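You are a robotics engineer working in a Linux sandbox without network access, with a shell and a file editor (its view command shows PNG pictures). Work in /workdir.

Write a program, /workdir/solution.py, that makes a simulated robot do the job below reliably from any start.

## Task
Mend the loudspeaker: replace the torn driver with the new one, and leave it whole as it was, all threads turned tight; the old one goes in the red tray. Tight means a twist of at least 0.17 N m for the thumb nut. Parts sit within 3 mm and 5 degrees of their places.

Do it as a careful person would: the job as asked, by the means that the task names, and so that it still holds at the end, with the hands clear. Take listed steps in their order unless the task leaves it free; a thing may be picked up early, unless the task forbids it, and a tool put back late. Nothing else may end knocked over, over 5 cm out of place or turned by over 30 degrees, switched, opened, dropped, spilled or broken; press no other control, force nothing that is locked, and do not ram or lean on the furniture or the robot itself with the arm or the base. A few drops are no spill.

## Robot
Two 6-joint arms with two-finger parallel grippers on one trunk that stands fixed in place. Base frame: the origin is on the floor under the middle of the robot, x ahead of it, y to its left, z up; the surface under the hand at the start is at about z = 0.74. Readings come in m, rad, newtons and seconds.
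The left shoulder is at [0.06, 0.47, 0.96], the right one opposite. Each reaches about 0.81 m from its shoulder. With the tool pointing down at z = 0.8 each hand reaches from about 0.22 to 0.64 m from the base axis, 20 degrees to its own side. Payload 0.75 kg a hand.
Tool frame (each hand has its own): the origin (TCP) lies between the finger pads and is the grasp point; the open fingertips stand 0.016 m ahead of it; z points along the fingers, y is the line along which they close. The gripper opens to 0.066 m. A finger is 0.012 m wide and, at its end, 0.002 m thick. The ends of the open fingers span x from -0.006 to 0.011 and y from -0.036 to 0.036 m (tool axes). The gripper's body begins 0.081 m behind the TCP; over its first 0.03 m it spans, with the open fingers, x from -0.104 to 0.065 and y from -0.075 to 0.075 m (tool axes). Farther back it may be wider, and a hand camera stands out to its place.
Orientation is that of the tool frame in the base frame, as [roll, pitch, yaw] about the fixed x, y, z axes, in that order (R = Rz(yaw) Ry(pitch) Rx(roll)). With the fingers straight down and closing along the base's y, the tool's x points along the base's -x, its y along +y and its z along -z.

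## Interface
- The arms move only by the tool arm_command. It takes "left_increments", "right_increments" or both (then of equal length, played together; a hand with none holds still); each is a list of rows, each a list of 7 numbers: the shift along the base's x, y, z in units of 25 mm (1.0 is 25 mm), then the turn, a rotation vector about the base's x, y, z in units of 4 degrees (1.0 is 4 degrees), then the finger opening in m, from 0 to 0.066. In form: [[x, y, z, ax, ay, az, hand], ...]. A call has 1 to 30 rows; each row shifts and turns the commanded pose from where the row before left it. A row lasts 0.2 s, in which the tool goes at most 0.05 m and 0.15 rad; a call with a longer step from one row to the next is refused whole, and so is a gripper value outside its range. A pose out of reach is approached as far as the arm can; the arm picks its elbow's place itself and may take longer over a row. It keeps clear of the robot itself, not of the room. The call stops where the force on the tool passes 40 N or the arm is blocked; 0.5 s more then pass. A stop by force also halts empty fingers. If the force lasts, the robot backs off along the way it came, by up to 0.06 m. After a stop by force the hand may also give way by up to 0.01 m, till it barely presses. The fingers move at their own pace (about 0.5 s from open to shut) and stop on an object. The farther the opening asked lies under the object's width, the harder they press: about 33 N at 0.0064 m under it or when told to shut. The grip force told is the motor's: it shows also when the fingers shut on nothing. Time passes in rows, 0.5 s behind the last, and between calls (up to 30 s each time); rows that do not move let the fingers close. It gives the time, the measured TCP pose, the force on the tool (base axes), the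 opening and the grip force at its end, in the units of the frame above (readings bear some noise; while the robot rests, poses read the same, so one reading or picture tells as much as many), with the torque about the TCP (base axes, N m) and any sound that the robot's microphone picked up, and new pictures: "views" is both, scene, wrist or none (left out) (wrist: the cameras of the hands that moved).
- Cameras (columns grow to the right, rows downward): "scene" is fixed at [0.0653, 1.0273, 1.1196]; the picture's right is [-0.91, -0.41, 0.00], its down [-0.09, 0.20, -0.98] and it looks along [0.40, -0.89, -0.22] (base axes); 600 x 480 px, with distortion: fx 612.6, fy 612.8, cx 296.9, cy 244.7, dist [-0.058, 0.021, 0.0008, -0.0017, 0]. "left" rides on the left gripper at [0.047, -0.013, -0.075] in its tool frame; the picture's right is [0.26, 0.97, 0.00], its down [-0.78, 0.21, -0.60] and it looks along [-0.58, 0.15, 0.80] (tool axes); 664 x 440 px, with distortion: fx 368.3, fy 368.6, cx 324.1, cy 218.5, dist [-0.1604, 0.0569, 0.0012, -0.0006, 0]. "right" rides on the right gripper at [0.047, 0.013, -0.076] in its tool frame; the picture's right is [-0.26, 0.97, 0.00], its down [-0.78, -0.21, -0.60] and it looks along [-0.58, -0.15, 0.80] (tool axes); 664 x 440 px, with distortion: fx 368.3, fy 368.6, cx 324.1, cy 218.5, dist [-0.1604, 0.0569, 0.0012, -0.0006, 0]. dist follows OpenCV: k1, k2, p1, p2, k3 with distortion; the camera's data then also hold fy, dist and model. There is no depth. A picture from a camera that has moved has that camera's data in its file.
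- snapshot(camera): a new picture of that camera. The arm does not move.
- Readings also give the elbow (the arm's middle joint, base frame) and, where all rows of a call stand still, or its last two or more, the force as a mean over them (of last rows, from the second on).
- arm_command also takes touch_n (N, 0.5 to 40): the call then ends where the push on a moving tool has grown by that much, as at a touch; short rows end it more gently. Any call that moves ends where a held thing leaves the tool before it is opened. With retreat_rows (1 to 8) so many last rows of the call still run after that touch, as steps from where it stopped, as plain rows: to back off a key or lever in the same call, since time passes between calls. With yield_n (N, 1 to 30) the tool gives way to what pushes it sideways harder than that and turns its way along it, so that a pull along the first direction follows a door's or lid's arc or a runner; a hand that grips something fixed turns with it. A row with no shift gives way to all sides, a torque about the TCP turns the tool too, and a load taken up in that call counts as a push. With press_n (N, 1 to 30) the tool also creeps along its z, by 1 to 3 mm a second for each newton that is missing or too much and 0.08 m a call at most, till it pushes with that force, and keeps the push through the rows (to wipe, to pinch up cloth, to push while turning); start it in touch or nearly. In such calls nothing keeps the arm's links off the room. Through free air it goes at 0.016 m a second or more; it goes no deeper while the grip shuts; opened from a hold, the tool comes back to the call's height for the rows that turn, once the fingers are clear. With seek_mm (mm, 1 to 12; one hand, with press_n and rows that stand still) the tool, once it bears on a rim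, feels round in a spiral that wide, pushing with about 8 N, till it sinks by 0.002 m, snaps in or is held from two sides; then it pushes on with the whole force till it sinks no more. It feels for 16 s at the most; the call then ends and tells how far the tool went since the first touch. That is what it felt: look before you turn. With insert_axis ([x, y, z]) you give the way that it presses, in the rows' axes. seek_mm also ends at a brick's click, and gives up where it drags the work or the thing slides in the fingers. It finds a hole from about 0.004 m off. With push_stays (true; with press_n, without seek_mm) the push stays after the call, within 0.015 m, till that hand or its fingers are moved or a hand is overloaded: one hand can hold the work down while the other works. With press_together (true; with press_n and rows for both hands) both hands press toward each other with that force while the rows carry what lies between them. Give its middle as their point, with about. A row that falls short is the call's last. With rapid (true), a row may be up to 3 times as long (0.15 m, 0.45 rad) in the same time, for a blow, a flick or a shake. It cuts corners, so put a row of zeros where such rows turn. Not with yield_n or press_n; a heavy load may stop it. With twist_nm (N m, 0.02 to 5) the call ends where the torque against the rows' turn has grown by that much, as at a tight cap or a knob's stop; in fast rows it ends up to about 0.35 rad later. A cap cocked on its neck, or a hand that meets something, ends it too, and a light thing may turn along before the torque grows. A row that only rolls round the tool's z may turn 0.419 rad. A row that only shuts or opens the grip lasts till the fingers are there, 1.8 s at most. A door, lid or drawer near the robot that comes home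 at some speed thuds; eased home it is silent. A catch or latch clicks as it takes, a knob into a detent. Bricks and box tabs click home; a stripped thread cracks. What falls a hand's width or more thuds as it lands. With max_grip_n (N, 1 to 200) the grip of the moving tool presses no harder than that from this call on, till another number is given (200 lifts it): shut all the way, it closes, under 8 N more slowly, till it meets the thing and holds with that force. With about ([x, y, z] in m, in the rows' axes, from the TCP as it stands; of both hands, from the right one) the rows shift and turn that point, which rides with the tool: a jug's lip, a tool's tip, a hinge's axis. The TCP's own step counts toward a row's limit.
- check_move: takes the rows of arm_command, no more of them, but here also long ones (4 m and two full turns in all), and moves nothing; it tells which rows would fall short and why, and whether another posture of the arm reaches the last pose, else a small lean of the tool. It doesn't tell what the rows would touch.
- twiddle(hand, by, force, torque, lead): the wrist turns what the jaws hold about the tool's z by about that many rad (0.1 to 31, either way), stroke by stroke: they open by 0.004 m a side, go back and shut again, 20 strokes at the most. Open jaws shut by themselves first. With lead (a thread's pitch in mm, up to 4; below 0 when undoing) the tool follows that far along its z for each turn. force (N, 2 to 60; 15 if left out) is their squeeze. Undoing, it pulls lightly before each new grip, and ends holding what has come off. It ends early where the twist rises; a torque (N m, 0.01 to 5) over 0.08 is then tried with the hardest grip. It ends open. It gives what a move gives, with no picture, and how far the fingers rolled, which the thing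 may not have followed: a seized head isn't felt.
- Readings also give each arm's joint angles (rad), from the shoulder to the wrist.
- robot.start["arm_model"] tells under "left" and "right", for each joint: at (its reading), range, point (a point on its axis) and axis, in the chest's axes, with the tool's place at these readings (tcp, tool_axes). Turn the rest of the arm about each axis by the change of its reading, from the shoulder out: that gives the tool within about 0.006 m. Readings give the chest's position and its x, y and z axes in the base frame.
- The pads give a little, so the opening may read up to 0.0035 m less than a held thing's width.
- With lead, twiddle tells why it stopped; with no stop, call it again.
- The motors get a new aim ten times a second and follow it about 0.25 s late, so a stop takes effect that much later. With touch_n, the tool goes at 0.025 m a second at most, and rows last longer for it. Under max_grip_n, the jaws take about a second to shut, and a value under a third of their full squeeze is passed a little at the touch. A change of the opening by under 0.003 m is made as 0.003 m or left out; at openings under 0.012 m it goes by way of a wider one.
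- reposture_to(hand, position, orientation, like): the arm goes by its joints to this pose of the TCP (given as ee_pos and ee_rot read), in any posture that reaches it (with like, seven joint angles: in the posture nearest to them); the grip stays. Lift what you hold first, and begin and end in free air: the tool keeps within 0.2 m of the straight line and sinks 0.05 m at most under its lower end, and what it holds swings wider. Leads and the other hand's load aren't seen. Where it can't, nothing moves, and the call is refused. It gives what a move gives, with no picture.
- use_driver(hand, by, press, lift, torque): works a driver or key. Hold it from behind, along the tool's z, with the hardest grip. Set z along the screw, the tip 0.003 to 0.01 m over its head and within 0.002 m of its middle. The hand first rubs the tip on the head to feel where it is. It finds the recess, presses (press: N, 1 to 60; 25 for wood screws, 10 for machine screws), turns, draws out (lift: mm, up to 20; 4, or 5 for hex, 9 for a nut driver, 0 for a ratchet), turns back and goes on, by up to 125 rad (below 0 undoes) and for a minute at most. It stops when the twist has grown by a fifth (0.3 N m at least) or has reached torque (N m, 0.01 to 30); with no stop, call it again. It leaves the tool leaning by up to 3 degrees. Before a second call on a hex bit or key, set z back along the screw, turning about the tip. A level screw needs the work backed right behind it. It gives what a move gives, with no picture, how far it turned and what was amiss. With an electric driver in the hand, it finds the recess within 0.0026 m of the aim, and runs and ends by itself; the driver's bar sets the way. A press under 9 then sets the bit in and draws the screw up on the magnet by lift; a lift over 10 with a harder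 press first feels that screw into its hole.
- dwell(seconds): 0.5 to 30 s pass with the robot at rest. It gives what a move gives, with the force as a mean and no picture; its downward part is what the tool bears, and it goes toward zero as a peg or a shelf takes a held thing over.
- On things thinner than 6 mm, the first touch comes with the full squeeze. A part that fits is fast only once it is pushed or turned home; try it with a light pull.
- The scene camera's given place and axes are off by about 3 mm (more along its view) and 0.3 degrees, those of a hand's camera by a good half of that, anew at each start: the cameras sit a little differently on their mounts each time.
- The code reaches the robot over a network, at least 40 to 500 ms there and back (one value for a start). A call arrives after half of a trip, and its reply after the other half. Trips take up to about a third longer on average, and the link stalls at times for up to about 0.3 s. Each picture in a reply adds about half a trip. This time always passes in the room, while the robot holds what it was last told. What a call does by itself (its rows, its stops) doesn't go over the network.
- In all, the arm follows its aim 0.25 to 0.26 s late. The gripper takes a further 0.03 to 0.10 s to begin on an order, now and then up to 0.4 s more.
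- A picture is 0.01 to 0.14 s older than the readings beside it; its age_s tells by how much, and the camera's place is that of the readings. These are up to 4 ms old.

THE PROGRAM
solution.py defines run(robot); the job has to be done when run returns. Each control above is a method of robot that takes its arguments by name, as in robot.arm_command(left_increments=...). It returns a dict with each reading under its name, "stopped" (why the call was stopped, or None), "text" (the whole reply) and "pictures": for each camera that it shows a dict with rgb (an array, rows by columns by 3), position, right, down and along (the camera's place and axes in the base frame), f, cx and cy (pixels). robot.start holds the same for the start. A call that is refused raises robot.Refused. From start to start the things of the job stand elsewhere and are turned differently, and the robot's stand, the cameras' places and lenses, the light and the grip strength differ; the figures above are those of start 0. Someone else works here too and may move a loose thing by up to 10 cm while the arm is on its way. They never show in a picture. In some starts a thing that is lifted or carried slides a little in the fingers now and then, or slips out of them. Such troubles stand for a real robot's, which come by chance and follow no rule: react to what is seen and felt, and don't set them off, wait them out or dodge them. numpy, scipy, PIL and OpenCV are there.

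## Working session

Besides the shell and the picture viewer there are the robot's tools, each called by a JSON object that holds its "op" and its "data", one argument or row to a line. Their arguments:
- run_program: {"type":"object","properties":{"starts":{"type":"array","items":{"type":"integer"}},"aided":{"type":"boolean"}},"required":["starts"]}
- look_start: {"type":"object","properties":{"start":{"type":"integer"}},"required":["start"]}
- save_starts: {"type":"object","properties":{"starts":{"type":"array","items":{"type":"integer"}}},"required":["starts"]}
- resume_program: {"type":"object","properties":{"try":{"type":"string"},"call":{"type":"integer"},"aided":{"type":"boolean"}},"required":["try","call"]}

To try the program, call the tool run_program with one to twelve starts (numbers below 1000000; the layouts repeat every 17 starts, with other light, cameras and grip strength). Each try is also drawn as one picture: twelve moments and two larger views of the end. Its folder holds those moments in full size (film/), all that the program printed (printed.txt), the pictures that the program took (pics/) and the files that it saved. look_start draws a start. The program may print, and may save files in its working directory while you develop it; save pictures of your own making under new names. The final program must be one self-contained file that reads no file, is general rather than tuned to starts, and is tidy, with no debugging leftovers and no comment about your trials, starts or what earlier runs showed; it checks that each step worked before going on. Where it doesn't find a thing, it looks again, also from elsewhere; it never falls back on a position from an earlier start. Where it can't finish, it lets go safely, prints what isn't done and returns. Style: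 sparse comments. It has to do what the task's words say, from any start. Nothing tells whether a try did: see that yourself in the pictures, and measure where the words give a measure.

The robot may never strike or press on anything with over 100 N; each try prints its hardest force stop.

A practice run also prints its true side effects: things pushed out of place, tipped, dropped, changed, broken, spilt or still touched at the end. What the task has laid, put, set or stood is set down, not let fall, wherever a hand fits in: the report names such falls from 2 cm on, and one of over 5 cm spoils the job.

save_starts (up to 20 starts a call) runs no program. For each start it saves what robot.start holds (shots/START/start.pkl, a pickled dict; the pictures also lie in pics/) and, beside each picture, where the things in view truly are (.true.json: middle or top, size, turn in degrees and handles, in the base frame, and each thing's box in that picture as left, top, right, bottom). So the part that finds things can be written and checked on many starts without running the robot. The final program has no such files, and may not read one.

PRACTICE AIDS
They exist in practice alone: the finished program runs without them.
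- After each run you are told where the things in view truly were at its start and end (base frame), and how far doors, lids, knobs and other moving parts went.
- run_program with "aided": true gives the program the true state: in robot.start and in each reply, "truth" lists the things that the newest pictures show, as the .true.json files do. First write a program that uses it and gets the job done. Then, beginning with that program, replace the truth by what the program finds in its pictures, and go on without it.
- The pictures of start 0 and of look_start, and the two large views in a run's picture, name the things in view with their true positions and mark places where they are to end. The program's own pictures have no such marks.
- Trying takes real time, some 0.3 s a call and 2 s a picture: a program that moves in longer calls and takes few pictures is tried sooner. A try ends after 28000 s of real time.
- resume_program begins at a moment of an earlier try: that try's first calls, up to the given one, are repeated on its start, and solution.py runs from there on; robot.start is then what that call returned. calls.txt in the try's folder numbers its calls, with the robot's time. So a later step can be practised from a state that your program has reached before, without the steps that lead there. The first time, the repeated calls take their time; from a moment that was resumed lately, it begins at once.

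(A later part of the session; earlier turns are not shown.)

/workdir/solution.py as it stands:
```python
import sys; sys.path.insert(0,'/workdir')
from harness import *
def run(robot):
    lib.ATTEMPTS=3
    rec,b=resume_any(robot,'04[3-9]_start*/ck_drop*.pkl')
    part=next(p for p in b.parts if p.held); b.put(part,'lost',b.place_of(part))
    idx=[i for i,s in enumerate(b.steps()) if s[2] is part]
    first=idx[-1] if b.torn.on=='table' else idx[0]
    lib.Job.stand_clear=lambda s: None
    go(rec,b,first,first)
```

```bash
cd /workdir; sed -n 331,650p src/f_job.py
```

```text
        centre = apply(self.cabinet, nut.seat[:3, 3]) + Z * (NUT_GRIP + 0.25 * PITCH * self.turns_from_seat(nut))
        heading, lean = arm.chain.azimuth(centre), arm.lean_for(centre, ON_AXIS, 20 * MM)
        if lean > 25 * DEG:
            raise Trouble(f"the {nut.name} is out of reach")
        outward = np.interp(lean, [0, 12 * DEG], [0.5 * MM, 1.6 * MM]) - 0.4 * above
        return holding(centre + turn(Z * heading) @ [outward, 0, above], pointing(heading, lean), ON_AXIS)

    def swing(self, arm, nut):
        """How far the wrist may roll either way: the pads of a leaning hand turn askew as it rolls."""
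        lean = np.arccos(-self.on_nut(arm, nut)[2, 2].clip(-1, 1))
        return np.arcsin(min(5 * DEG / (lean + 1e-6), 0.86))

    def reach_nut(self, arm, nut):
        self.use(arm)
        if np.linalg.norm(arm.miss(self.on_nut(arm, nut))[0]) > 0.012:
            self.travel(arm, self.on_nut(arm, nut, 0.05), 0.04)
            self.watch(arm, nut)
            self.travel(arm, self.on_nut(arm, nut, 0.018))
            self.watch(arm, nut)
            arm.move(self.on_nut(arm, nut), pace=0.01)
            self.watch(arm, nut)

    def wind_to(self, arm, nut, angle):
        """Centres the open fingers on a nut, with the wrist rolled to that angle."""
        target = self.on_nut(arm, nut)
        if np.linalg.norm(arm.miss(target, ON_AXIS)[0][:2]) > 7 * MM:
            raise Trouble(f"the fingers are off the {nut.name}")
        arm.regain_aim()
        if abs(angle - arm.q[5]) > 0.1:
            arm.rows(arm.rolled(angle - arm.q[5], arm.eased()))
        target = target @ level((0, 0, 0), yaw_of(inv(target) @ arm.tool()))
        limits = np.array([3, 3, 5, 1.4, 1.4, 2.6 + 0.25 * self.turns_from_seat(nut)])
        for leeway in 1, 1.2, 1.4, 1.4:
            if leeway > 1 or np.linalg.norm(arm.miss(target)[1]) > 2.5 * DEG:
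                arm.move(target, pace=0.01)
            if arm.settle(target, ON_AXIS, limits * leeway, tries=3):
                return
        raise Trouble(f"the fingers would not settle round the {nut.name}")

    def spin(self, arm, nut, by):
        """Turns a nut toward that angle, clockwise, by as many strokes as fit in one call. Gives the turns made."""
        swing = self.swing(arm, nut)
        half = np.clip(by / 2, -swing, swing)
        self.wind_to(arm, nut, -half)
        start = arm.eased(high=-arm.miss(self.on_nut(arm, nut), ON_AXIS)[0][2])
        there = arm.rolled(2 * half, start)
        aims = [start] * 2 + there + there[-1:] + arm.rolled(-2 * half, there[-1])
        shut = 0.0 if by < 0 and self.turns_from_seat(nut) < 0.4 else nut.width - 4 * MM
        openings = [AROUND_NUT] + [shut] * (1 + len(there)) + [AROUND_NUT] * (1 + len(there))
        count = min(30 // len(aims), round(by / half / 2))
        arm.rows(aims * count, openings * count)
        self.turned(nut, 2 * half * count)
        self.watch(arm, nut)
        return abs(half) * count / np.pi

    def undo(self, nut):
        arm = self.nut_arm(nut)
        self.reach_nut(arm, nut)
        near_top = 0.0
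        for _ in range(50):
            high = self.turns_from_seat(nut) > 4.7
            near_top += high * self.spin(arm, nut, -2 * np.pi)
            if high and near_top > 2.3:
                self.wind_to(arm, nut, 0)
                return self.rise(arm)
        raise Trouble(f"the {nut.name} would not come off")

    def tighten(self, arm, nut):
        """One slow stroke, feeling the twist at each step. Tells whether the full twist was reached."""
        swing = self.swing(arm, nut)
        self.wind_to(arm, nut, -swing)
        arm.grip(0.0)
        twists, tight = [0.08] * 5, False
        while not tight and arm.holds(nut) and arm.q[5] < swing + np.interp(twists[-1], [0.08, 0.2], [0, 0.3]):
            step = np.interp(twists[-1], [0.06, 0.1, TIGHT - 0.03, TIGHT + 0.03], [0.25, 0.16, 0.06, 0.01])
            arm.rows(arm.rolled(step, arm.aim))
            twists.append(arm.torque[2])
            tight = np.mean(twists[-2:]) > TIGHT or np.mean(twists[-5:]) > TIGHT - 0.05
        arm.grip(AROUND_NUT)
        self.turned(nut, arm.q[5] + swing)
        self.watch(arm, nut)
        return tight

    def do_up(self, nut):
        arm = self.nut_arm(nut)
        self.reach_nut(arm, nut)
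        for _ in range(50):
            left = self.turns_from_seat(nut) - 0.45
            if left > 0.1:
                self.spin(arm, nut, left * 2 * np.pi)
            elif self.tighten(arm, nut) and self.turns_from_seat(nut) < 0.8:
                return self.rise(arm)
        raise Trouble(f"the {nut.name} would not turn tight")

    # ------------------------------------------------------------ the steps

    def survey(self):
        start = self.robot.start
        scene = Picture(start["pictures"]["scene"])
        unsure = [arm for arm in self.arms if not arm.calibrate_mount(start)]
        if self.find_cabinet(scene, self.cabinet[:3, 3], 0.25):
            pictures = [self.look(arm, arm.picture(start)) for arm in self.arms]
        else:
            self.search_cabinet()
            pictures = [self.look(self.working)]
        self.find_tray(pictures + [scene])
        if not any(self.spot(p, self.new, p.camera[:3, 3] + 0.15 * X, 0.3) for p in pictures[::-1]):
            self.put(self.new, "lost", self.cabinet)
        for arm in unsure:
            self.rest(arm)
            arm.calibrate_mount(self.robot.snapshot(camera=arm.side))
        self.inspect_cabinet()

    def inspect_cabinet(self):
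        """The cabinet is square: only a close view tells surely which way its studs stand."""
        middle = self.cabinet[:3, 3]
        if not self.find_cabinet(self.view(self.nearer_arm(middle), middle, 0.22), middle, 0.02):
            self.search_cabinet()
        self.look(self.working)

    def free_spot(self, arm):
        """A spot for a nut or a sleeve on the baffle, on that hand's side if one is free there."""
        others = [other.where[:3, 3] for other in self.parts if other.on == "baffle"]
        spots = [np.array([x, y * side, 0]) for side in (arm.sign, -arm.sign) for x, y in SPOTS]
        return next(pose(spot) for spot in spots if all(np.linalg.norm(spot - other) > 0.035 for other in others))

    def park(self, part):
        arm = part.on if part.held else self.nearer_arm(self.place_of(part)[:3, 3])
        spot = self.free_spot(arm)
        axes = self.fetch(part, "baffle", lambda: self.cabinet @ spot, None if part.on == "astray" else [arm])
        self.set_down(part, "baffle", self.cabinet @ spot, axes)

    def stand_up(self, part):
        """Sets a fallen nut so nearly upright that it drops on its foot. Where one turn won't do, on its side."""
        spot = self.free_spot(self.nearer_arm(self.place_of(part)[:3, 3]))
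        for goal in (spot @ part.tipped(tilt * DEG) for tilt in (20, 55, 90)):
            if self.best_carry(part, self.cabinet @ goal, "astray")[0] < np.inf:
                axes = self.fetch(part, "astray", lambda: self.cabinet @ goal)
                self.set_down(part, "astray", self.cabinet @ goal, axes)
                return self.search(part)
        raise Trouble(f"the {part.name} is out of reach")

    def put_aside(self, part, arms=None):
        """Stands a part at its store, its place on the table."""
        self.set_down(part, "table", part.store, self.fetch(part, "table", lambda: part.store, arms))

    def bare_spot(self, arm, part, places, cost):
        """Views places on the table till a spot shows at which the cost, a function of the free room, is finite."""
        away = np.abs(MAP - self.cabinet[:3, 3])
        row = (away[..., 0] < 0.1) & (away[..., 1] < 0.6)
        pictures = []
        for x, y in places:
            pictures.append(self.view(arm, np.array([x, y, self.table_height]), 0.38))
            costs = cost(free_room(pictures, self.table_height, row))
            if costs.min() < np.inf:
                return pose(MAP.reshape(-1, 3)[costs.argmin()] + Z * (self.table_height + part.foot))

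    def spot_aside(self, arm, part):
        middle, out = self.cabinet[:3, 3], arm.chain.distances(MAP)
        near = np.where((out > 0.24) & (out < 0.5), 0.2 * np.abs(MAP - middle).sum(2), np.inf)
        places = [(middle[0] - 0.03, middle[1] + aside * arm.sign) for aside in (0.48, 0.3, 0.62)]
        return self.bare_spot(arm, part, places, lambda room: np.where(room > 0.095, near - room.clip(0, 0.13), np.inf))

    def spot_between(self, arm, part):
        far = np.maximum(*(each.chain.distances(MAP) for each in self.arms))
        beside = np.linalg.norm((np.abs(apply(inv(self.cabinet), MAP)[..., :2]) - CABINET_HALF).clip(0), axis=2)
        cost = np.where((far < 0.65) & (beside > 0.08), far - 0.5 * beside, np.inf)
        places = [(self.cabinet[0, 3] - 0.1, y * arm.sign) for y in (0.05, -0.05, 0.15)]
        return self.bare_spot(arm, part, places, lambda room: np.where(room > 0.04, cost - 0.5 * room, np.inf))

    def take_off_nut(self, nut):
        if nut.on == "studs":
            self.undo(nut)
        if nut.on != "baffle":
            self.park(nut)

    def take_off_sleeve(self, sleeve):
        if sleeve.on != "baffle":
            self.park(sleeve)

    def take_off_guard(self, guard):
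        first = self.nearer_arm(self.cabinet[:3, 3] - 0.02 * Y)
        for arm in sorted(self.arms, key=lambda arm: arm is not first):
            if guard.store is None:
                guard.store = self.spot_aside(arm, guard)
        if guard.store is None:
            raise Trouble("there is no room on the table for the guard")
        if guard.on != "table":
            self.put_aside(guard, [self.nearer_arm(guard.store[:3, 3])])

    def tray_place(self):
        return pose(np.r_[self.tray.where[:2, 3], self.table_height + TRAY_FLOOR + self.torn.foot])

    def hand_over(self, torn):
        """Where no arm can bear the torn driver all the way, one stands it on the table for the other."""
        self.search_tray()
        if torn.held or self.best_carry(torn, self.tray_place(), "table")[0] > HARD_CARRY:
            if torn.store is None:
                torn.store = self.spot_between(self.nearer_arm(self.tray.where[:3, 3]), torn)
            if torn.store is not None:
                self.put_aside(torn)

    def in_tray(self, part):
        place = apply(inv(self.tray.where), self.place_of(part)[:3, 3])
        return part.on == "table" and (np.abs(place[:2]) < TRAY_SIZE / 2 - 0.045).all()

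    def discard(self, torn):
        if not self.in_tray(torn):
            axes = self.fetch(torn, "table", self.tray_place)
            if self.find_tray([self.scene()]):
                axes = self.fetch(torn, "table", self.tray_place)
            self.set_down(torn, "table", self.tray_place(), axes)
            self.find_tray([self.scene()])
        if not self.in_tray(torn):
            raise Trouble("the torn driver is not in the tray")

    def seated(self, part):
        return part.on == "studs" and np.linalg.norm(part.where[:3, 3] - part.seat[:3, 3]) < 2.5 * MM

    def put_on(self, part):
        if not self.seated(part):
            self.slip_on(part, self.fetch(part, "studs", lambda: self.cabinet @ part.seat), part.seat[2, 3])
            self.withdraw(self.working, part)
        if not self.seated(part):
            raise Trouble(f"the {part.name} is not seated")

    def screw_on(self, nut):
        if nut.on != "studs":
            start = shifted(nut.seat, Z * THREAD)
            self.slip_on(nut, self.fetch(nut, "studs", lambda: self.cabinet @ start), start[2, 3])
        self.do_up(nut)

    def recover(self, part):
        """Gets the hand clear and finds out where the part has got to."""
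        arm, place = self.working, self.place_of(part)
        if part.on is arm and arm.holds(part):
            over_seat = np.linalg.norm((place - self.cabinet @ part.seat)[:2, 3]) < 0.015
            return self.lift(arm, part, self.stance(part), "studs" if over_seat else "table")
        self.put(part, "lost", place)
        arm.laden = False
        arm.grip(part.width + 0.012)
        self.rise(arm)
        self.look(arm)
        if not self.cabinet_seen and np.linalg.norm(place[:3, 3] - self.cabinet[:3, 3]) < 0.15:
            self.search_cabinet()
            self.look(self.working)
        self.search(part)
        for _ in range(4):
            if tilt_of(self.place_of(part)) < 2 * TIPPED:
                return
            self.stand_up(part)
        raise Trouble(f"the {part.name} would not stand up")

    def can_wait(self, step, part):
        """A nut that has fallen in under the guard is fetched once that is off."""
        return step == self.take_off_nut and part.on in ("lost", "astray") and self.guard.on == "studs"

    def insist(self, step, part):
        for attempt in range(ATTEMPTS):
            try:
                if attempt or part.on in ("lost", "astray"):
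                    self.recover(part)
                return step(part)
            except (Trouble, np.linalg.LinAlgError) as trouble:
                if attempt == ATTEMPTS - 1:
                    raise
                print(f"Trying again, as {trouble}")
                if attempt and self.can_wait(step, part):
                    return

    def empty_hand(self, part):
        """Sets a held part down: in its usual place if that can be done, else right where it is."""
        arm = part.on
        with suppress(Trouble):
            self.recover(part)
            (self.park if part.round else self.discard if part is self.torn else self.put_aside)(part)
        if part.held:
            with suppress(Trouble):
                arm.rows([shifted(arm.aim, -0.25 * Z)], touch_n=10)
            self.let_go(arm, part, "lost")

    def stand_clear(self):
        for part in self.parts:
            with suppress(Trouble):
                if part.held:
                    self.empty_hand(part)
        for arm in self.arms:
            for _ in range(3):
                with suppress(Trouble):
                    self.rest(arm)
                    break

    def steps(self):
        plan = [("take off", self.take_off_nut, self.nuts), ("take off", self.take_off_guard, [self.guard]),
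                ("gather", self.take_off_nut, self.nuts), ("take off", self.take_off_sleeve, self.sleeves),
                ("reach", self.hand_over, [self.torn]), ("discard", self.discard, [self.torn]),
                ("put on", self.put_on, [self.new, *self.sleeves[::-1], self.guard]),
                ("screw on", self.screw_on, self.nuts[::-1])]
        return [(f"{words} the {part.name}", step, part) for words, step, parts in plan for part in parts]


def run(robot):
    job = Job(robot)
    left = job.steps()
    try:
        job.survey()
        while left:
            job.insist(*left[0][1:])
            left.pop(0)
        print("The loudspeaker is mended and the torn driver is in the red tray.")
    except Exception as trouble:
        print(f"Stopped, as {trouble}. Not done: {', '.join(words for words, _, _ in left)}.")
    if job.working:
        job.stand_clear()
```

```bash
cd /workdir; cat v/sol_all.py; cat harness.py | head -120; cp v/sol_all.py solution.py; cat sm.sh stops.sh last.sh
```

```text
import sys; sys.path.insert(0,'/workdir')
from harness import *
def run(robot): go(*begin(robot))
import sys, pickle, time, os, traceback
sys.path.insert(0,'/workdir')
import lib
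from viz import *
LOG=open('log.txt','w')
def say(*a): print(*a,file=LOG,flush=True)
def both(*a): say('PRINT',*a); print(*a)
lib.print=both
class Rec:
    """records the replies; pictures go to PNG"""
    def __init__(s,robot): s.r=robot; s.start=robot.start; s.Refused=robot.Refused; s.n=0; s.wall={}; s.t0=time.time(); s.f=open('rec.pkl','wb'); s.dump('start',{},robot.start); s.truth=robot.start.get('truth',[]); s.known={}
    def dump(s,name,k,r):
        r=dict(r); r['pictures']={c:dict(p,rgb=cv2.imencode('.png',p['rgb'])[1]) for c,p in r.get('pictures',{}).items()}
        pickle.dump((name,k,r),s.f); s.f.flush()
    def __getattr__(s,name):
        def call(**k):
            t0=time.time(); r=getattr(s.r,name)(**k); s.wall[name]=s.wall.get(name,0)+time.time()-t0; s.n+=1; s.dump(name,k,r); s.last=r
            if r.get('truth'): s.truth=r['truth']
            h=k.get('hand') or next((x[:-11] for x in k if x.endswith('_increments')),None)
            if h and name!='check_move':
                opt={a:b for a,b in k.items() if not a.endswith('increments') and a not in('views','hand','position','orientation','like')}
                rows=np.array(k.get(h+'_increments',[[0]*7])); d=rows.sum(0)
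                extra=[l for l in r['text'].split('\n') if not l.startswith(('time_s','left_','right_','chest','left joints','right joints','truth'))]
                say(f"  #{s.n} t{r['time_s']:.0f} {name[:4]} {h[0]} n{len(rows)} d{(d[:3]*25).round(1)} r{np.linalg.norm(d[3:6])*4:.0f} {opt or ''} -> {(np.array(r[h+'_ee_pos'])*1000).round(1)} F{np.round(r.get(h+'_mean force',r[h+'_ft_force']),1)} T{r[h+'_ft_torque']} w{r[h+'_gripper_width']*1000:.1f} g{r[h+'_grasp_force']:.0f}",*extra)
            return r
        return call
    def show(s,*names):
        for t in s.truth:
            if 'centre' in t and any(n in t['name'] for n in names): say('     TRUTH',t['name'],t['centre'],t['yaw'],t['tilt'])
def hook(rec):
    os.makedirs('ov',exist_ok=True); old=lib.Bench.look; solve=lib.Fit.solve; last=[None]
    def keep(self,*a): last[0]=self; return solve(self,*a)
    lib.Fit.solve=keep
    def look(self,arm,*a,**k):
        c0=inv(arm.camera())@self.cabinet; t=time.time()
        p=old(self,arm,*a,**k); f=last[0]
        cv2.imwrite(f'ov/{rec.n:04d}.jpg',overlay(f,scale=1.5))
        say(f'  look #{rec.n} {arm.side[0]} {time.time()-t:.1f}s cab {f.share("cabinet"):.2f}/{f.support["cabinet"][1]:.0f} jump',f6(inv(c0)@inv(arm.camera())@self.cabinet),' '.join(f'{p.name[0]}{p.name.split()[-1][0]}:{p.share:.2f}/{p.sought:.0f}' for p in self.parts if p.sought>0),*[f'turns {self.turns_from_seat(p):.2f}' for p in self.nuts if p.on=='studs' and p.sought>100],*[f'\n      held {p.name} '+f6(p.where@pose(axes=DOWN))+' in cab '+f6(inv(self.cabinet)@self.place_of(p)) for p in self.parts if p.on is arm])
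        return p
    lib.Bench.look=look
    oldk=lib.Bench.seek
    def seek(self,picture,part,where,doubt):
        r=oldk(self,picture,part,where,doubt); r[0]>.4 and say(f'    seek #{rec.n}',part.name,'%.2f %.0f'%r[:2],f6(r[2]),'tilt %.0f'%(tilt_of(r[2])/DEG),'moved',f6(inv(where)@r[2])); return r
    lib.Bench.seek=seek
    oldg=lib.Job.choose_grasp
    def choose(self,arm,part,*a):
        t=time.time(); c,g,y=oldg(self,arm,part,*a)
        if g is not None:
            s=y
            say(f'--- grasp {part.name} {arm.side} cost {c:.0f} lean {tilt_of(g@pose(axes=DOWN))/DEG:.0f} rel {heading_of(g)/DEG:.0f} heading {heading_of(s@g)/DEG:.0f} gap',round(self.clearance(part,s@g,part.width+.012)/MM,1),'slack %.0f load %.2f'%(arm.chain.slack(s@g)/MM,arm.chain.load(s@g,part.foot>0)),f'{time.time()-t:.1f}s')
        return c,g,y
    lib.Job.choose_grasp=choose
    olds=lib.Arm.sink
    def sink(self,target,point=PAD,*a,**k):
        say('    sink from',(self.miss(target,point)[0]/MM).round(1)); r=olds(self,target,point,*a,**k); say('    sink',r,(self.miss(target,point)[0]/MM).round(1)); return r
    lib.Arm.sink=sink
    oldm=lib.Arm.move
    def move(self,target,*a,**k):
        q0=self.q; oldm(self,target,*a,**k); s,r=self.miss(target); A=turn(Z*self.chain.azimuth(target[:3,3]))
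        say('      miss',(s@A/MM).round(1),(r@A/DEG).round(1),'dq',((self.q-q0)*1000).round(),'lag',((self.chain.solve(self.aim,self.q)-self.q)*1000).round(),'slack %.0f load %.2f'%(self.chain.slack(self.read)/MM,self.chain.load(self.read,self.laden)))
    lib.Arm.move=move
    oldc=lib.Arm.correct
    def correct(self,target,point,limits):
        q0=self.q; a0=self.chain.solve(self.aim,q0); e0=self.errors(target,point,[1]*6)[0]; oldc(self,target,point,limits); e=self.errors(target,point,[1]*6)[0]; a=self.chain.solve(self.aim,q0)
        say('      corr',e0.round(1),'>',e.round(1),'cmd',((a-a0)*1000).round(),'got',((self.q-q0)*1000).round(),'lag',((a-self.q)*1000).round())
    lib.Arm.correct=correct
    oldt=lib.Job.spin
    def spin(self,arm,nut,by):
        t=self.turns_from_seat(nut); c=self.cabinet; r=oldt(self,arm,nut,by); say('    spin %.2f -> %.2f miss'%(t,self.turns_from_seat(nut)),(arm.miss(self.on_nut(arm,nut),ON_AXIS*Z)[0]@turn(Z*arm.chain.azimuth(arm.read[:3,3]))/MM).round(1),'lean %.1f slack %.0f swing %.2f cab'%(np.arccos(-arm.tool()[2,2])/DEG,arm.chain.slack(arm.read)/MM,self.swing(arm,nut)),(six_of(inv(c)@self.cabinet)[[3,4,2]]/[MM,MM,DEG]).round(1)); return r
    lib.Job.spin=spin
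    oldr=lib.Job.recover
    def recover(self,part):
        try: oldr(self,part)
        finally: say('RECOVER',part.name,part.on if isinstance(part.on,str) else 'held',f6(self.place_of(part)),'tilt %.0f'%(tilt_of(self.place_of(part))/DEG)); rec.show('cab',part.name.split()[-1])
    lib.Job.recover=recover
def checkpoint(rec,b,name):
    for o in [b]+b.arms: o.robot=None
    pickle.dump((rec.n,b),open(f'ck_{name}.pkl','wb'))
    for o in [b]+b.arms: o.robot=rec
    say(f'=== CHECKPOINT {name} at call {rec.n}, wall {time.time()-rec.t0:.0f}',{k:round(v) for k,v in rec.wall.items()})
def resume(robot,path):
    rec=Rec(robot); hook(rec); rec.n,b=pickle.load(open('/workdir/runs/'+path,'rb'))
    for o in [b]+b.arms: o.robot=rec
    for a in b.arms:
        if a.side+'_ee_pos' in robot.start: assert np.abs(a.read[:3,3]-robot.start[a.side+'_ee_pos']).max()<.004,('wrong call; want',rec.n)
    import types; new=Job(types.SimpleNamespace(start=pickle.load(open('/workdir/shots/0/start.pkl','rb')))); b.cabinet_shape=new.cabinet_shape
    for p,q in zip(b.parts,new.parts):
        for k,v in vars(q).items():
            if k not in vars(p) or k in('shape','hold','width','foot','holes','headings'): setattr(p,k,v)
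    for a,c in zip(b.arms,new.arms): a.chain.upper,a.chain.fore=c.chain.upper,c.chain.fore
    for k,v in vars(new).items():
        if k not in vars(b): setattr(b,k,v)
    return rec,b
def begin(robot):
    rec=Rec(robot); hook(rec); b=Job(rec); b.survey(); rec.show('cab','new','tray')
    for p in b.new,b.tray: say('  found',p.name,p.on,f6(p.where))
    return rec,b
def go(rec,b,first=0,last=99):
    for i,(_,step,part) in list(enumerate(b.steps()))[first:last+1]:
        say('=====',i,step.__name__,part.name)
        try: b.insist(step,part)
        except Trouble as t: both('TROUBLE in',i,step.__name__,part.name,t); rec.show('nut','cab','sleeve','guard','driver'); b.stand_clear(); return
        except Exception: both('CRASH',traceback.format_exc()); return
        rec.show('cab',part.name.split()[-1],*['tray']*(part is b.torn)); checkpoint(rec,b,str(i))
    b.stand_clear()
    both('DONE')
def resume_any(robot,pattern):
    import glob
    def off(p):
        n,b=pickle.load(open(p,'rb'))
        return max(np.abs(a.read[:3,3]-robot.start[a.side+'_ee_pos']).max() for a in b.arms)+abs(max(a.reply['time_s'] for a in b.arms)-robot.start['time_s'])*1e-4
    best=min(glob.glob('/workdir/runs/'+pattern),key=off); say('resume',best)
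    return resume(robot,best[len('/workdir/runs/'):])
def inject(rec,b,chance,seed=None):
    """practice only: opens the fingers at a random moment of a carry"""
    rng=np.random.default_rng(seed if seed is not None else int(abs(rec.start['left_ee_pos'][0]+rec.start['right_ee_rot'][1])*1e7)%100000)
    st={'left':None,'done':set()}; ol=lib.Job.lift; oc=lib.Arm.call; os_=lib.Job.fetch
    def lift(self,arm,part,source,on):
        key=(part.name,on)
        if key not in st['done']:
grep "====\|CHECK\|TROUBLE\|grasp\|stopped\|TRUTH\|^the \|found\|out of reach" $(sh /workdir/last.sh $1)log.txt | grep -v "^===== " | sed "s/ T\[.*\] w/ w/; s/{'repost.*//; s/{'arm_c.*//" | cut -c1-190
grep -a "stopped in\|out of reach" runs/$1_*/log.txt | grep -av PRINT | sed "s/runs.0.._start//; s/.log.txt: *//; s/ t[0-9]* arm_//; s/ d\[.*\] r[0-9]* //; s/{'twist_nm': 0.12}/T/; s/->.*\] w/ w/; s/stopped in//; s/(\(left\|right\) hand)//; s/; the comm.*//; s/the held thing left the tool/LEFT/; s/the torque grew by the amount asked/TORQ/; s/\(left\|right\) hand out of reach.*(row/OOR/; s/the arm is stretched; short by//; s/stops so.*//; s/  */ /g" | cut -c1-60 | paste -d'|' - - - 
ls -d /workdir/runs/*/ | tail -${1:-1} | head -1
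```

{"op": "run_program", "data": {
  "starts": [59,60,61,62,63,64,65,66,67,68,69,70],
  "aided": true
}}

```text
start 59: the program ran to its end; ended at 1396 s after 702 calls; force stops 0; side effects: none; picture: runs/053_start59/film.png
truly, at the start (base frame, m): new driver middle [0.511, -0.33, 0.774], turned -94.0 degrees; spacer sleeve middle [0.51, -0.167, 0.865], turned -90.0 degrees; speaker guard middle [0.51, -0.1, 0.885], turned -90.0 degrees; thumb nut middle [0.51, -0.033, 0.888], turned -90.0 degrees; thumb nut middle [0.51, -0.167, 0.888], turned -90.0 degrees; torn driver middle [0.51, -0.1, 0.836], turned -90.0 degrees; red tray top [0.471, 0.215, 0.745], turned -73.0 degrees; loudspeaker cabinet middle [0.51, -0.1, 0.816], turned -90.0 degrees; red tray middle [0.471, 0.215, 0.754], turned -73.0 degrees
truly, at the end (base frame, m): new driver middle [0.519, -0.089, 0.836], turned -90.0 degrees; spacer sleeve middle [0.52, -0.156, 0.865], turned -71.0 degrees; speaker guard middle [0.52, -0.089, 0.885], turned -90.0 degrees; thumb nut middle [0.519, -0.022, 0.888], turned 162.0 degrees; thumb nut middle [0.519, -0.156, 0.888], turned 63.0 degrees; torn driver middle [0.466, 0.234, 0.779], turned -77.0 degrees; red tray top [0.471, 0.215, 0.745], turned -73.0 degrees; red tray middle [0.471, 0.215, 0.754], turned -73.0 degrees
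truly, parts that move: beech bench leaf turns from 0 (shut) to 90 (open) degrees: -0 at the start, -0 to -0 on the way, -0 at the end
DONE

start 60: the program ran to its end; ended at 997 s after 555 calls; force stops 0; side effects: none; picture: runs/053_start60/film.png
truly, at the start (base frame, m): new driver middle [0.421, -0.3, 0.774], turned -26.0 degrees; spacer sleeve middle [0.46, 0.067, 0.865], turned -90.0 degrees; spacer sleeve middle [0.46, -0.067, 0.865], turned -90.0 degrees; speaker guard middle [0.46, 0.0, 0.885], turned -90.0 degrees; thumb nut middle [0.46, 0.067, 0.888], turned -90.0 degrees; thumb nut middle [0.46, -0.067, 0.888], turned -90.0 degrees; torn driver middle [0.46, 0.0, 0.836], turned -90.0 degrees; red tray top [0.448, 0.309, 0.745], turned -100.0 degrees; loudspeaker cabinet middle [0.46, 0.0, 0.816], turned -90.0 degrees; red tray middle [0.448, 0.309, 0.754], turned -100.0 degrees
truly, at the end (base frame, m): new driver middle [0.466, 0.0, 0.836], turned -91.0 degrees; spacer sleeve middle [0.469, 0.068, 0.865], turned -116.0 degrees; speaker guard middle [0.467, 0.0, 0.885], turned -92.0 degrees; thumb nut middle [0.469, 0.068, 0.888], turned 44.0 degrees; thumb nut middle [0.465, -0.066, 0.888], turned 171.0 degrees; torn driver middle [0.446, 0.315, 0.779], turned -44.0 degrees; red tray middle [0.448, 0.308, 0.754], turned -100.0 degrees
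DONE

start 61: the program ran to its end; ended at 929 s after 519 calls; force stops 0; side effects: none; picture: runs/053_start61/film.png
truly, at the start (base frame, m): new driver middle [0.357, -0.221, 0.774], turned 81.0 degrees; spacer sleeve middle [0.41, 0.117, 0.865], turned -90.0 degrees; spacer sleeve middle [0.41, -0.017, 0.865], turned -90.0 degrees; speaker guard middle [0.41, 0.05, 0.885], turned -90.0 degrees; thumb nut middle [0.41, 0.117, 0.888], turned -90.0 degrees; thumb nut middle [0.41, -0.017, 0.888], turned -90.0 degrees; torn driver middle [0.41, 0.05, 0.836], turned -90.0 degrees; red tray top [0.389, 0.35, 0.745], turned -70.0 degrees; loudspeaker cabinet middle [0.41, 0.05, 0.816], turned -90.0 degrees; red tray middle [0.389, 0.35, 0.754], turned -70.0 degrees
truly, at the end (base frame, m): new driver middle [0.422, 0.052, 0.836], turned 88.0 degrees; spacer sleeve middle [0.425, 0.119, 0.865], turned -110.0 degrees; speaker guard middle [0.422, 0.053, 0.885], turned -92.0 degrees; thumb nut middle [0.425, 0.119, 0.888], turned 94.0 degrees; torn driver middle [0.389, 0.35, 0.779], turned -61.0 degrees; red tray middle [0.389, 0.35, 0.754], turned -70.0 degrees; loudspeaker leaflet middle [0.641, 0.491, 0.873], turned -88.0 degrees; loudspeaker cabinet middle [0.422, 0.052, 0.816], turned -92.0 degrees
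DONE

start 62: the program ran to its end; ended at 1045 s after 512 calls; force stops 0; side effects: none; picture: runs/053_start62/film.png
truly, at the start (base frame, m): new driver middle [0.4, -0.275, 0.774], turned -121.0 degrees; spacer sleeve middle [0.41, 0.017, 0.865], turned -90.0 degrees; spacer sleeve middle [0.41, -0.117, 0.865], turned -90.0 degrees; speaker guard middle [0.41, -0.05, 0.885], turned -90.0 degrees; thumb nut middle [0.41, 0.017, 0.888], turned -90.0 degrees; thumb nut middle [0.41, -0.117, 0.888], turned -90.0 degrees; torn driver middle [0.41, -0.05, 0.836], turned -90.0 degrees; red tray top [0.353, 0.231, 0.745], turned -84.0 degrees; loudspeaker cabinet middle [0.41, -0.05, 0.816], turned -90.0 degrees; red tray middle [0.353, 0.231, 0.754], turned -84.0 degrees; loudspeaker leaflet middle [0.638, 0.355, 0.873], turned -100.0 degrees
truly, at the end (base frame, m): new driver middle [0.425, -0.049, 0.836], turned -91.0 degrees; spacer sleeve middle [0.427, 0.019, 0.865], turned -115.0 degrees; spacer sleeve middle [0.424, -0.115, 0.865], turned -91.0 degrees; speaker guard middle [0.426, -0.048, 0.885], turned -91.0 degrees; thumb nut middle [0.426, 0.019, 0.888], turned 102.0 degrees; thumb nut middle [0.424, -0.115, 0.888], turned 124.0 degrees; torn driver middle [0.348, 0.233, 0.779], turned -135.0 degrees; red tray middle [0.353, 0.231, 0.754], turned -84.0 degrees; loudspeaker leaflet middle [0.638, 0.355, 0.873], turned -100.0 degrees
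DONE

start 63: the program ran to its end; ended at 974 s after 525 calls; force stops 0; side effects: none; picture: runs/053_start63/film.png
truly, at the start (base frame, m): new driver middle [0.389, -0.266, 0.774], turned -72.0 degrees; spacer sleeve middle [0.41, 0.067, 0.865], turned -90.0 degrees; spacer sleeve middle [0.41, -0.067, 0.865], turned -90.0 degrees; speaker guard middle [0.41, 0.0, 0.885], turned -90.0 degrees; thumb nut middle [0.41, 0.067, 0.888], turned -90.0 degrees; thumb nut middle [0.41, -0.067, 0.888], turned -90.0 degrees; torn driver middle [0.41, 0.0, 0.836], turned -90.0 degrees; red tray top [0.389, 0.312, 0.745], turned -110.0 degrees; loudspeaker cabinet middle [0.41, 0.0, 0.816], turned -90.0 degrees; red tray middle [0.389, 0.312, 0.754], turned -110.0 degrees
truly, at the end (base frame, m): new driver middle [0.419, 0.003, 0.836], turned -94.0 degrees; spacer sleeve middle [0.423, 0.07, 0.865], turned -92.0 degrees; spacer sleeve middle [0.415, -0.064, 0.865], turned -97.0 degrees; speaker guard middle [0.418, 0.002, 0.885], turned -93.0 degrees; thumb nut middle [0.423, 0.07, 0.888], turned 91.0 degrees; thumb nut middle [0.415, -0.064, 0.888], turned 102.0 degrees; torn driver middle [0.393, 0.31, 0.779], turned -45.0 degrees; red tray top [0.389, 0.312, 0.745], turned -110.0 degrees; red tray middle [0.389, 0.312, 0.754], turned -110.0 degrees; loudspeaker leaflet middle [0.648, 0.446, 0.873], turned -85.0 degrees; amplifier chassis middle [0.37, 0.505, 0.624], turned -90.0 degrees
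DONE

start 64: the program ran to its end; ended at 986 s after 514 calls; force stops 0; side effects: none; picture: runs/053_start64/film.png
truly, at the start (base frame, m): new driver middle [0.392, -0.277, 0.774], turned 51.0 degrees; spacer sleeve middle [0.41, 0.067, 0.865], turned -90.0 degrees; spacer sleeve middle [0.41, -0.067, 0.865], turned -90.0 degrees; speaker guard middle [0.41, 0.0, 0.885], turned -90.0 degrees; thumb nut middle [0.41, 0.067, 0.888], turned -90.0 degrees; thumb nut middle [0.41, -0.067, 0.888], turned -90.0 degrees; torn driver middle [0.41, 0.0, 0.836], turned -90.0 degrees; red tray top [0.381, 0.281, 0.745], turned -100.0 degrees; loudspeaker cabinet middle [0.41, 0.0, 0.816], turned -90.0 degrees; red tray middle [0.381, 0.281, 0.754], turned -100.0 degrees
truly, at the end (base frame, m): new driver middle [0.42, -0.004, 0.836], turned 90.0 degrees; spacer sleeve middle [0.421, 0.064, 0.865], turned -90.0 degrees; spacer sleeve middle [0.42, -0.071, 0.865], turned -91.0 degrees; speaker guard middle [0.421, -0.003, 0.885], turned -90.0 degrees; thumb nut middle [0.42, 0.064, 0.888], turned -18.0 degrees; thumb nut middle [0.42, -0.07, 0.888], turned -105.0 degrees; torn driver middle [0.381, 0.284, 0.779], turned -45.0 degrees; red tray top [0.383, 0.28, 0.745], turned -100.0 degrees; red tray middle [0.383, 0.28, 0.754], turned -100.0 degrees; loudspeaker leaflet middle [0.637, 0.411, 0.873], turned -93.0 degrees
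DONE

start 65: the program ran to its end; ended at 1130 s after 558 calls; force stops 0; side effects: none; picture: runs/053_start65/film.png
truly, at the start (base frame, m): new driver middle [0.414, -0.267, 0.774], turned -119.0 degrees; spacer sleeve middle [0.46, 0.017, 0.865], turned -90.0 degrees; spacer sleeve middle [0.46, -0.117, 0.865], turned -90.0 degrees; speaker guard middle [0.46, -0.05, 0.885], turned -90.0 degrees; thumb nut middle [0.46, 0.017, 0.888], turned -90.0 degrees; thumb nut middle [0.46, -0.117, 0.888], turned -90.0 degrees; torn driver middle [0.46, -0.05, 0.836], turned -90.0 degrees; red tray top [0.415, 0.228, 0.745], turned -99.0 degrees; loudspeaker cabinet middle [0.46, -0.05, 0.816], turned -90.0 degrees; red tray middle [0.415, 0.228, 0.754], turned -99.0 degrees
truly, at the end (base frame, m): new driver middle [0.469, -0.044, 0.836], turned -94.0 degrees; spacer sleeve middle [0.475, 0.024, 0.865], turned -112.0 degrees; spacer sleeve middle [0.465, -0.111, 0.865], turned -94.0 degrees; speaker guard middle [0.47, -0.043, 0.885], turned -94.0 degrees; thumb nut middle [0.475, 0.024, 0.888], turned -139.0 degrees; thumb nut middle [0.465, -0.11, 0.888], turned 77.0 degrees; torn driver middle [0.411, 0.232, 0.779], turned -60.0 degrees; red tray top [0.415, 0.228, 0.745], turned -99.0 degrees; red tray middle [0.415, 0.228, 0.754], turned -99.0 degrees; loudspeaker leaflet middle [0.676, 0.368, 0.873], turned -90.0 degrees
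Trying again, as the new driver is not where it should be
DONE

start 66: the program ran to its end; ended at 1080 s after 604 calls; force stops 0; side effects: none; picture: runs/053_start66/film.png
truly, at the start (base frame, m): new driver middle [0.425, -0.195, 0.774], turned -17.0 degrees; spacer sleeve middle [0.46, 0.117, 0.865], turned -90.0 degrees; spacer sleeve middle [0.46, -0.017, 0.865], turned -90.0 degrees; speaker guard middle [0.46, 0.05, 0.885], turned -90.0 degrees; thumb nut middle [0.46, 0.117, 0.888], turned -90.0 degrees; thumb nut middle [0.46, -0.017, 0.888], turned -90.0 degrees; torn driver middle [0.46, 0.05, 0.836], turned -90.0 degrees; red tray top [0.409, 0.359, 0.745], turned -76.0 degrees; loudspeaker cabinet middle [0.46, 0.05, 0.816], turned -90.0 degrees; red tray middle [0.409, 0.359, 0.754], turned -76.0 degrees; preamp valve middle [0.348, 0.165, 0.608], turned -82.0 degrees; preamp valve middle [0.348, 0.245, 0.608], turned -102.0 degrees; preamp valve middle [0.348, 0.325, 0.608], turned -81.0 degrees; fuse cap middle [0.348, -0.05, 0.587], turned -90.0 degrees; lamp jewel middle [0.348, -0.13, 0.585], turned -90.0 degrees
truly, at the end (base frame, m): new driver middle [0.469, 0.044, 0.836], turned -90.0 degrees; spacer sleeve middle [0.47, 0.113, 0.865], turned -91.0 degrees; speaker guard middle [0.469, 0.046, 0.885], turned -91.0 degrees; thumb nut middle [0.469, 0.112, 0.888], turned 73.0 degrees; thumb nut middle [0.468, -0.022, 0.888], turned -174.0 degrees; torn driver middle [0.411, 0.351, 0.779], turned -120.0 degrees; red tray top [0.409, 0.359, 0.745], turned -76.0 degrees; red tray middle [0.409, 0.359, 0.754], turned -76.0 degrees; preamp valve middle [0.348, 0.325, 0.608], turned -81.0 degrees; preamp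 valve middle [0.348, 0.245, 0.608], turned -102.0 degrees
Trying again, as the left nut is not where it should be
DONE

start 67: the program ran to its end; ended at 1058 s after 510 calls; force stops 0; side effects: none; picture: runs/053_start67/film.png
truly, at the start (base frame, m): new driver middle [0.436, -0.112, 0.774], turned -38.0 degrees; spacer sleeve middle [0.46, 0.167, 0.865], turned -90.0 degrees; spacer sleeve middle [0.46, 0.033, 0.865], turned -90.0 degrees; speaker guard middle [0.46, 0.1, 0.885], turned -90.0 degrees; thumb nut middle [0.46, 0.167, 0.888], turned -90.0 degrees; thumb nut middle [0.46, 0.033, 0.888], turned -90.0 degrees; torn driver middle [0.46, 0.1, 0.836], turned -90.0 degrees; red tray top [0.422, 0.39, 0.745], turned -72.0 degrees; loudspeaker cabinet middle [0.46, 0.1, 0.816], turned -90.0 degrees; red tray middle [0.422, 0.39, 0.754], turned -72.0 degrees
truly, at the end (base frame, m): new driver middle [0.465, 0.094, 0.836], turned -92.0 degrees; spacer sleeve middle [0.468, 0.159, 0.865], turned -76.0 degrees; speaker guard middle [0.465, 0.093, 0.885], turned -93.0 degrees; thumb nut middle [0.468, 0.16, 0.888], turned 47.0 degrees; thumb nut middle [0.463, 0.026, 0.888], turned -136.0 degrees; torn driver middle [0.419, 0.393, 0.779], turned -60.0 degrees; red tray top [0.422, 0.39, 0.745], turned -72.0 degrees; red tray middle [0.422, 0.39, 0.754], turned -72.0 degrees; loudspeaker cabinet middle [0.465, 0.093, 0.816], turned -92.0 degrees
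truly, parts that move: beech bench leaf turns from 0 (shut) to 90 (open) degrees: -0 at the start, -0 to -0 on the way, -0 at the end
DONE

start 68: the program ran to its end; ended at 1000 s after 558 calls; force stops 0; side effects: none; picture: runs/053_start68/film.png
truly, at the start (base frame, m): new driver middle [0.364, -0.266, 0.774], turned -99.0 degrees; spacer sleeve middle [0.41, 0.067, 0.865], turned -90.0 degrees; spacer sleeve middle [0.41, -0.067, 0.865], turned -90.0 degrees; speaker guard middle [0.41, 0.0, 0.885], turned -90.0 degrees; thumb nut middle [0.41, 0.067, 0.888], turned -90.0 degrees; thumb nut middle [0.41, -0.067, 0.888], turned -90.0 degrees; torn driver middle [0.41, 0.0, 0.836], turned -90.0 degrees; red tray top [0.393, 0.32, 0.745], turned -109.0 degrees; loudspeaker cabinet middle [0.41, 0.0, 0.816], turned -90.0 degrees; red tray middle [0.393, 0.32, 0.754], turned -109.0 degrees; loudspeaker leaflet middle [0.637, 0.403, 0.873], turned -90.0 degrees
truly, at the end (base frame, m): new driver middle [0.414, -0.002, 0.836], turned -94.0 degrees; spacer sleeve middle [0.42, 0.065, 0.865], turned -87.0 degrees; spacer sleeve middle [0.408, -0.069, 0.865], turned -72.0 degrees; speaker guard middle [0.413, -0.003, 0.885], turned -95.0 degrees; thumb nut middle [0.42, 0.065, 0.888], turned 59.0 degrees; torn driver middle [0.403, 0.32, 0.779], turned -46.0 degrees; red tray middle [0.394, 0.319, 0.754], turned -109.0 degrees; loudspeaker leaflet middle [0.637, 0.403, 0.873], turned -90.0 degrees
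Trying again, as the right arm fell short: stopped in row 6 (right hand): the held thing left the tool; the commanded pose is now the measured one
DONE

start 69: the program ran to its end; ended at 1313 s after 612 calls; force stops 0; side effects: none; picture: runs/053_start69/film.png
truly, at the start (base frame, m): new driver middle [0.433, -0.28, 0.774], turned -102.0 degrees; spacer sleeve middle [0.46, 0.017, 0.865], turned -90.0 degrees; spacer sleeve middle [0.46, -0.117, 0.865], turned -90.0 degrees; speaker guard middle [0.46, -0.05, 0.885], turned -90.0 degrees; thumb nut middle [0.46, 0.017, 0.888], turned -90.0 degrees; thumb nut middle [0.46, -0.117, 0.888], turned -90.0 degrees; torn driver middle [0.46, -0.05, 0.836], turned -90.0 degrees; red tray top [0.409, 0.248, 0.745], turned -99.0 degrees; loudspeaker cabinet middle [0.46, -0.05, 0.816], turned -90.0 degrees; red tray middle [0.409, 0.248, 0.754], turned -99.0 degrees
truly, at the end (base frame, m): new driver middle [0.48, -0.044, 0.836], turned -91.0 degrees; spacer sleeve middle [0.481, 0.023, 0.865], turned -92.0 degrees; spacer sleeve middle [0.479, -0.111, 0.865], turned -91.0 degrees; speaker guard middle [0.48, -0.044, 0.885], turned -91.0 degrees; thumb nut middle [0.48, 0.023, 0.888], turned 147.0 degrees; thumb nut middle [0.478, -0.111, 0.888], turned -77.0 degrees; torn driver middle [0.416, 0.256, 0.779], turned -121.0 degrees; red tray top [0.409, 0.248, 0.745], turned -99.0 degrees; red tray middle [0.409, 0.248, 0.754], turned -99.0 degrees
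DONE

start 70: the program ran to its end; ended at 1022 s after 513 calls; force stops 0; side effects: none; picture: runs/053_start70/film.png
truly, at the start (base frame, m): new driver middle [0.422, -0.264, 0.774], turned 80.0 degrees; spacer sleeve middle [0.41, 0.067, 0.865], turned -90.0 degrees; spacer sleeve middle [0.41, -0.067, 0.865], turned -90.0 degrees; speaker guard middle [0.41, 0.0, 0.885], turned -90.0 degrees; thumb nut middle [0.41, 0.067, 0.888], turned -90.0 degrees; thumb nut middle [0.41, -0.067, 0.888], turned -90.0 degrees; torn driver middle [0.41, 0.0, 0.836], turned -90.0 degrees; red tray top [0.361, 0.296, 0.745], turned -100.0 degrees; loudspeaker cabinet middle [0.41, 0.0, 0.816], turned -90.0 degrees; red tray middle [0.361, 0.296, 0.754], turned -100.0 degrees
truly, at the end (base frame, m): new driver middle [0.413, 0.0, 0.836], turned 87.0 degrees; spacer sleeve middle [0.416, 0.068, 0.865], turned -92.0 degrees; spacer sleeve middle [0.41, -0.067, 0.865], turned -93.0 degrees; speaker guard middle [0.413, -0.001, 0.885], turned -93.0 degrees; thumb nut middle [0.416, 0.067, 0.888], turned 75.0 degrees; thumb nut middle [0.41, -0.067, 0.888], turned 68.0 degrees; torn driver middle [0.362, 0.295, 0.779], turned -136.0 degrees; red tray middle [0.362, 0.295, 0.754], turned -100.0 degrees; loudspeaker leaflet middle [0.646, 0.395, 0.873], turned -89.0 degrees
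Trying again, as the guard is not where it should be
DONE
```

```bash
cd /workdir; for s in 65 66 68 70; do echo "== $s"; grep -a -B3 -A3 "PRINT Trying" runs/053_start$s/log.txt | cut -c1-220; grep -a -A3 "^RECOVER" runs/053_start$s/log.txt | cut -c1-160; done; for s in 59 69; do echo "== $s"; grep -a "CHECKPOINT" runs/053_start$s/log.txt | cut -c1-40 | paste -d' ' - - -; done
```

```text
== 65
  #236 t548 arm_ r n6 d[  -3.4    2.7 -140.4] r2  -> [ 413.1 -259.7  837.1] F[0.6 0.9 1.2] T[-0.06, -0.03, -0.08] w35.9 g0
      miss [-0.5  0.1 -0.3] [-0.2  0.1 -0. ] dq [  -1.  298.  167. -465. -296.  585.] lag [ 5. -2. -1. -6.  0.  7.] slack 280 load 0.53
  look #237 r 2.3s cab 0.81/21 jump [ 0.00 -0.00  0.00 |   0.00   0.00   0.00] gg:0.74/94 nd:0.10/892
PRINT Trying again, as the new driver is not where it should be
  #238 t550 arm_ r n3 d[3.5 1.  5.7] r1  -> [ 412.9 -259.6  836.8] F[-0.   0.5 -0.1] T[-0.02, -0.02, 0.0] w31.9 g0
  #239 t553 arm_ r n9 d[  0.6  -3.3 102.8] r1  -> [ 413.2 -263.4  931.4] F[ 0.8  1.3 -1.8] T[0.03, -0.03, 0.07] w31.9 g0
      miss [0.8 0.5 1.3] [-0.4  0.2  0. ] dq [  -4. -231.  -87.  366.  181. -445.] lag [  3. -21. -23.   3.  14.  -7.] slack 258 load 0.47
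RECOVER new driver table [-0.50  0.24 150.37 | 454.43 -319.55 788.44] tilt 0
     TRUTH new driver [0.453, -0.321, 0.774] -120.0 0
     TRUTH torn driver [0.411, 0.232, 0.779] -60.0 0
     TRUTH loudspeaker cabinet [0.467, -0.043, 0.816] -96.0 0
== 66
  #512 t923 arm_ l n12 d[ 148.9 -293.3  -89. ] r27  -> [415.1 114.  926.7] F[-2.9  3.7 -0.3] T[-0.04, -0.09, 0.02] w40.0 g0
      miss [-0.5  0.5 -0.1] [0.1 0.4 0. ] dq [-463. 1018. -952.    2.  -64.   11.] lag [ -2.  -2. -21.  -0.   6.   6.] slack 74 load 0.79
  look #513 l 2.8s cab 0.69/314 jump [-0.06  0.02  0.05 |  -0.05  -0.13   0.19] ln:0.27/131 ls:0.61/15 gg:0.80/734 nd:0.80/278
PRINT Trying again, as the left nut is not where it should be
  #514 t925 arm_ l n3 d[-0.5  1.7  4.1] r1  -> [415.1 114.  926.8] F[ 0.5 -0.2 -0. ] T[0.07, 0.09, 0.0] w37.0 g0
  look #515 l 1.6s cab 0.70/317 jump [-0.01  0.04 -0.04 |  -0.13   0.02  -0.02] ls:0.55/14 gg:0.79/697 nd:0.80/261
  #516 t926 arm_ l n3 d[-16.1  10.3   8.5] r1  -> [400.5 124.8 929.8] F[ 4.6 -3.9  0.9] T[0.03, 0.09, 0.01] w65.9 g0
RECOVER left nut astray [-0.45 -0.50 -0.00 | 418.73 112.44 849.95] tilt 1
     TRUTH thumb nut [0.414, 0.112, 0.857] 116.0 0
     TRUTH thumb nut [0.466, -0.022, 0.888] -172.0 0
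     TRUTH loudspeaker cabinet [0.465, 0.045, 0.816] -89.0 0
== 68
    sink True [ 0.5 -0.7 -0.3]
  #329 t613 arm_ r n3 d[ 2.6 -0.1  3.5] r1  -> [ 376.1 -484.4  764.6] F[-0.4  0.3 -0.2] T[-0.01, -0.06, 0.05] w31.1 g33
  #330 t615 arm_ r n11 d[ -3.9   1.6 175.7] r1  -> [ 375.4 -482.5  855.3] F[ 0.6  0.2 -2. ] T[-0.02, -0.08, -0.03] w0.0 g26 stopped in row 6 (right hand): the held thing left the tool; the commanded pose is now the measu
PRINT Trying again, as the right arm fell short: stopped in row 6 (right hand): the held thing left the tool; the commanded pose is now the measured one
  #331 t616 arm_ r n3 d[ 3.7 -1.8  4. ] r1  -> [ 375.5 -484.5  855.5] F[-0.7  0.  -0.7] T[-0.01, 0.01, 0.01] w42.6 g0
  #332 t619 arm_ r n8 d[-0.8  0.2 81.5] r1  -> [ 376.9 -484.2  934.4] F[-0.5  0.  -1.5] T[0.01, -0.1, -0.02] w42.6 g0
      miss [-2.9  0.3 -3. ] [ 0.2  1.  -0.4] dq [   0. -164. -117.  -53.  259.   79.] lag [  6. -15. -11.  -3.   9.  10.] slack 260 load 0.39
RECOVER guard table [-0.44 -0.16 59.33 | 373.83 -484.74 738.72] tilt 0
     TRUTH speaker guard [0.372, -0.483, 0.749] -31.0 0
--- grasp guard right cost 26 lean 14 rel -0 heading 59 gap 6.2 slack 311 load 0.50 0.1s
  #337 t641 arm_ r n26 d[ 70.7 -20.2  -8.3] r63  -> [ 372.8 -483.6  935.4] F[-1.1  0.8  0.1] T[-0.01, 0.1, 0.01] w46.8 g0
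== 70
  #305 t628 arm_ r n6 d[  -1.9   -7.3 -134.7] r2  -> [ 371.8 -476.4  800.5] F[ 0.5 -0.3  1.8] T[-0.02, 0.07, -0.02] w46.9 g0
      miss [-2.5 -0.7 -2.1] [-0.3  0.3  0.4] dq [  -7.  315.  154. -157. -454.  223.] lag [ -9.   1.   6. -14.  -8.   8.] slack 304 load 0.47
  look #306 r 2.5s cab 0.00/0 jump [-0.00  0.00  0.00 |  -0.00   0.00   0.00] gg:0.08/1103
PRINT Trying again, as the guard is not where it should be
  #307 t630 arm_ r n3 d[6.1 4.5 6. ] r1  -> [ 371.7 -474.2  800.8] F[-1.4 -0.5 -0.6] T[0.03, -0.05, -0.02] w42.7 g0
  #308 t633 arm_ r n11 d[ -0.8   5.5 133.6] r2  -> [ 371.7 -469.3  928.7] F[ 1.5 -0.1 -3.3] T[-0.01, -0.05, 0.02] w42.7 g0
      miss [-0.2  0.4 -0.3] [-0.1  0.3  0.6] dq [  -1. -308. -155.  156.  435. -206.] lag [ -6. -18. -17.   3.   6. -13.] slack 263 load 0.39
RECOVER guard table [ 0.58 -0.26 123.06 | 334.20 -421.67 739.80] tilt 1
     TRUTH speaker guard [0.327, -0.422, 0.749] -148.0 0
--- grasp guard right cost 27 lean 14 rel -0 heading -57 gap 6.0 slack 343 load 0.44 0.1s
  #312 t655 arm_ r n25 d[ 17.   26.6 -12. ] r59  -> [ 324.3 -423.4  930.5] F[ 1.  -0.4  1.3] T[-0.01, 0.09, -0.03] w46.9 g0
== 59
=== CHECKPOINT 0 at call 134, wall 829 { === CHECKPOINT 1 at call 199, wall 1158  === CHECKPOINT 2 at call 225, wall 1231 
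=== CHECKPOINT 3 at call 225, wall 1231  === CHECKPOINT 4 at call 225, wall 1231  === CHECKPOINT 5 at call 250, wall 1297 
=== CHECKPOINT 6 at call 270, wall 1353  === CHECKPOINT 7 at call 305, wall 1453  === CHECKPOINT 8 at call 328, wall 1514 
=== CHECKPOINT 9 at call 388, wall 1713  === CHECKPOINT 10 at call 414, wall 1774 === CHECKPOINT 11 at call 440, wall 1837
=== CHECKPOINT 12 at call 478, wall 1930 === CHECKPOINT 13 at call 555, wall 2258 === CHECKPOINT 14 at call 700, wall 3049
== 69
=== CHECKPOINT 0 at call 110, wall 639 { === CHECKPOINT 1 at call 166, wall 980 { === CHECKPOINT 2 at call 191, wall 1061 
=== CHECKPOINT 3 at call 191, wall 1061  === CHECKPOINT 4 at call 191, wall 1061  === CHECKPOINT 5 at call 211, wall 1119 
=== CHECKPOINT 6 at call 234, wall 1184  === CHECKPOINT 7 at call 235, wall 1187  === CHECKPOINT 8 at call 264, wall 1306 
=== CHECKPOINT 9 at call 313, wall 1505  === CHECKPOINT 10 at call 341, wall 1574 === CHECKPOINT 11 at call 373, wall 1656
=== CHECKPOINT 12 at call 408, wall 1750 === CHECKPOINT 13 at call 496, wall 2134 === CHECKPOINT 14 at call 610, wall 2717
```

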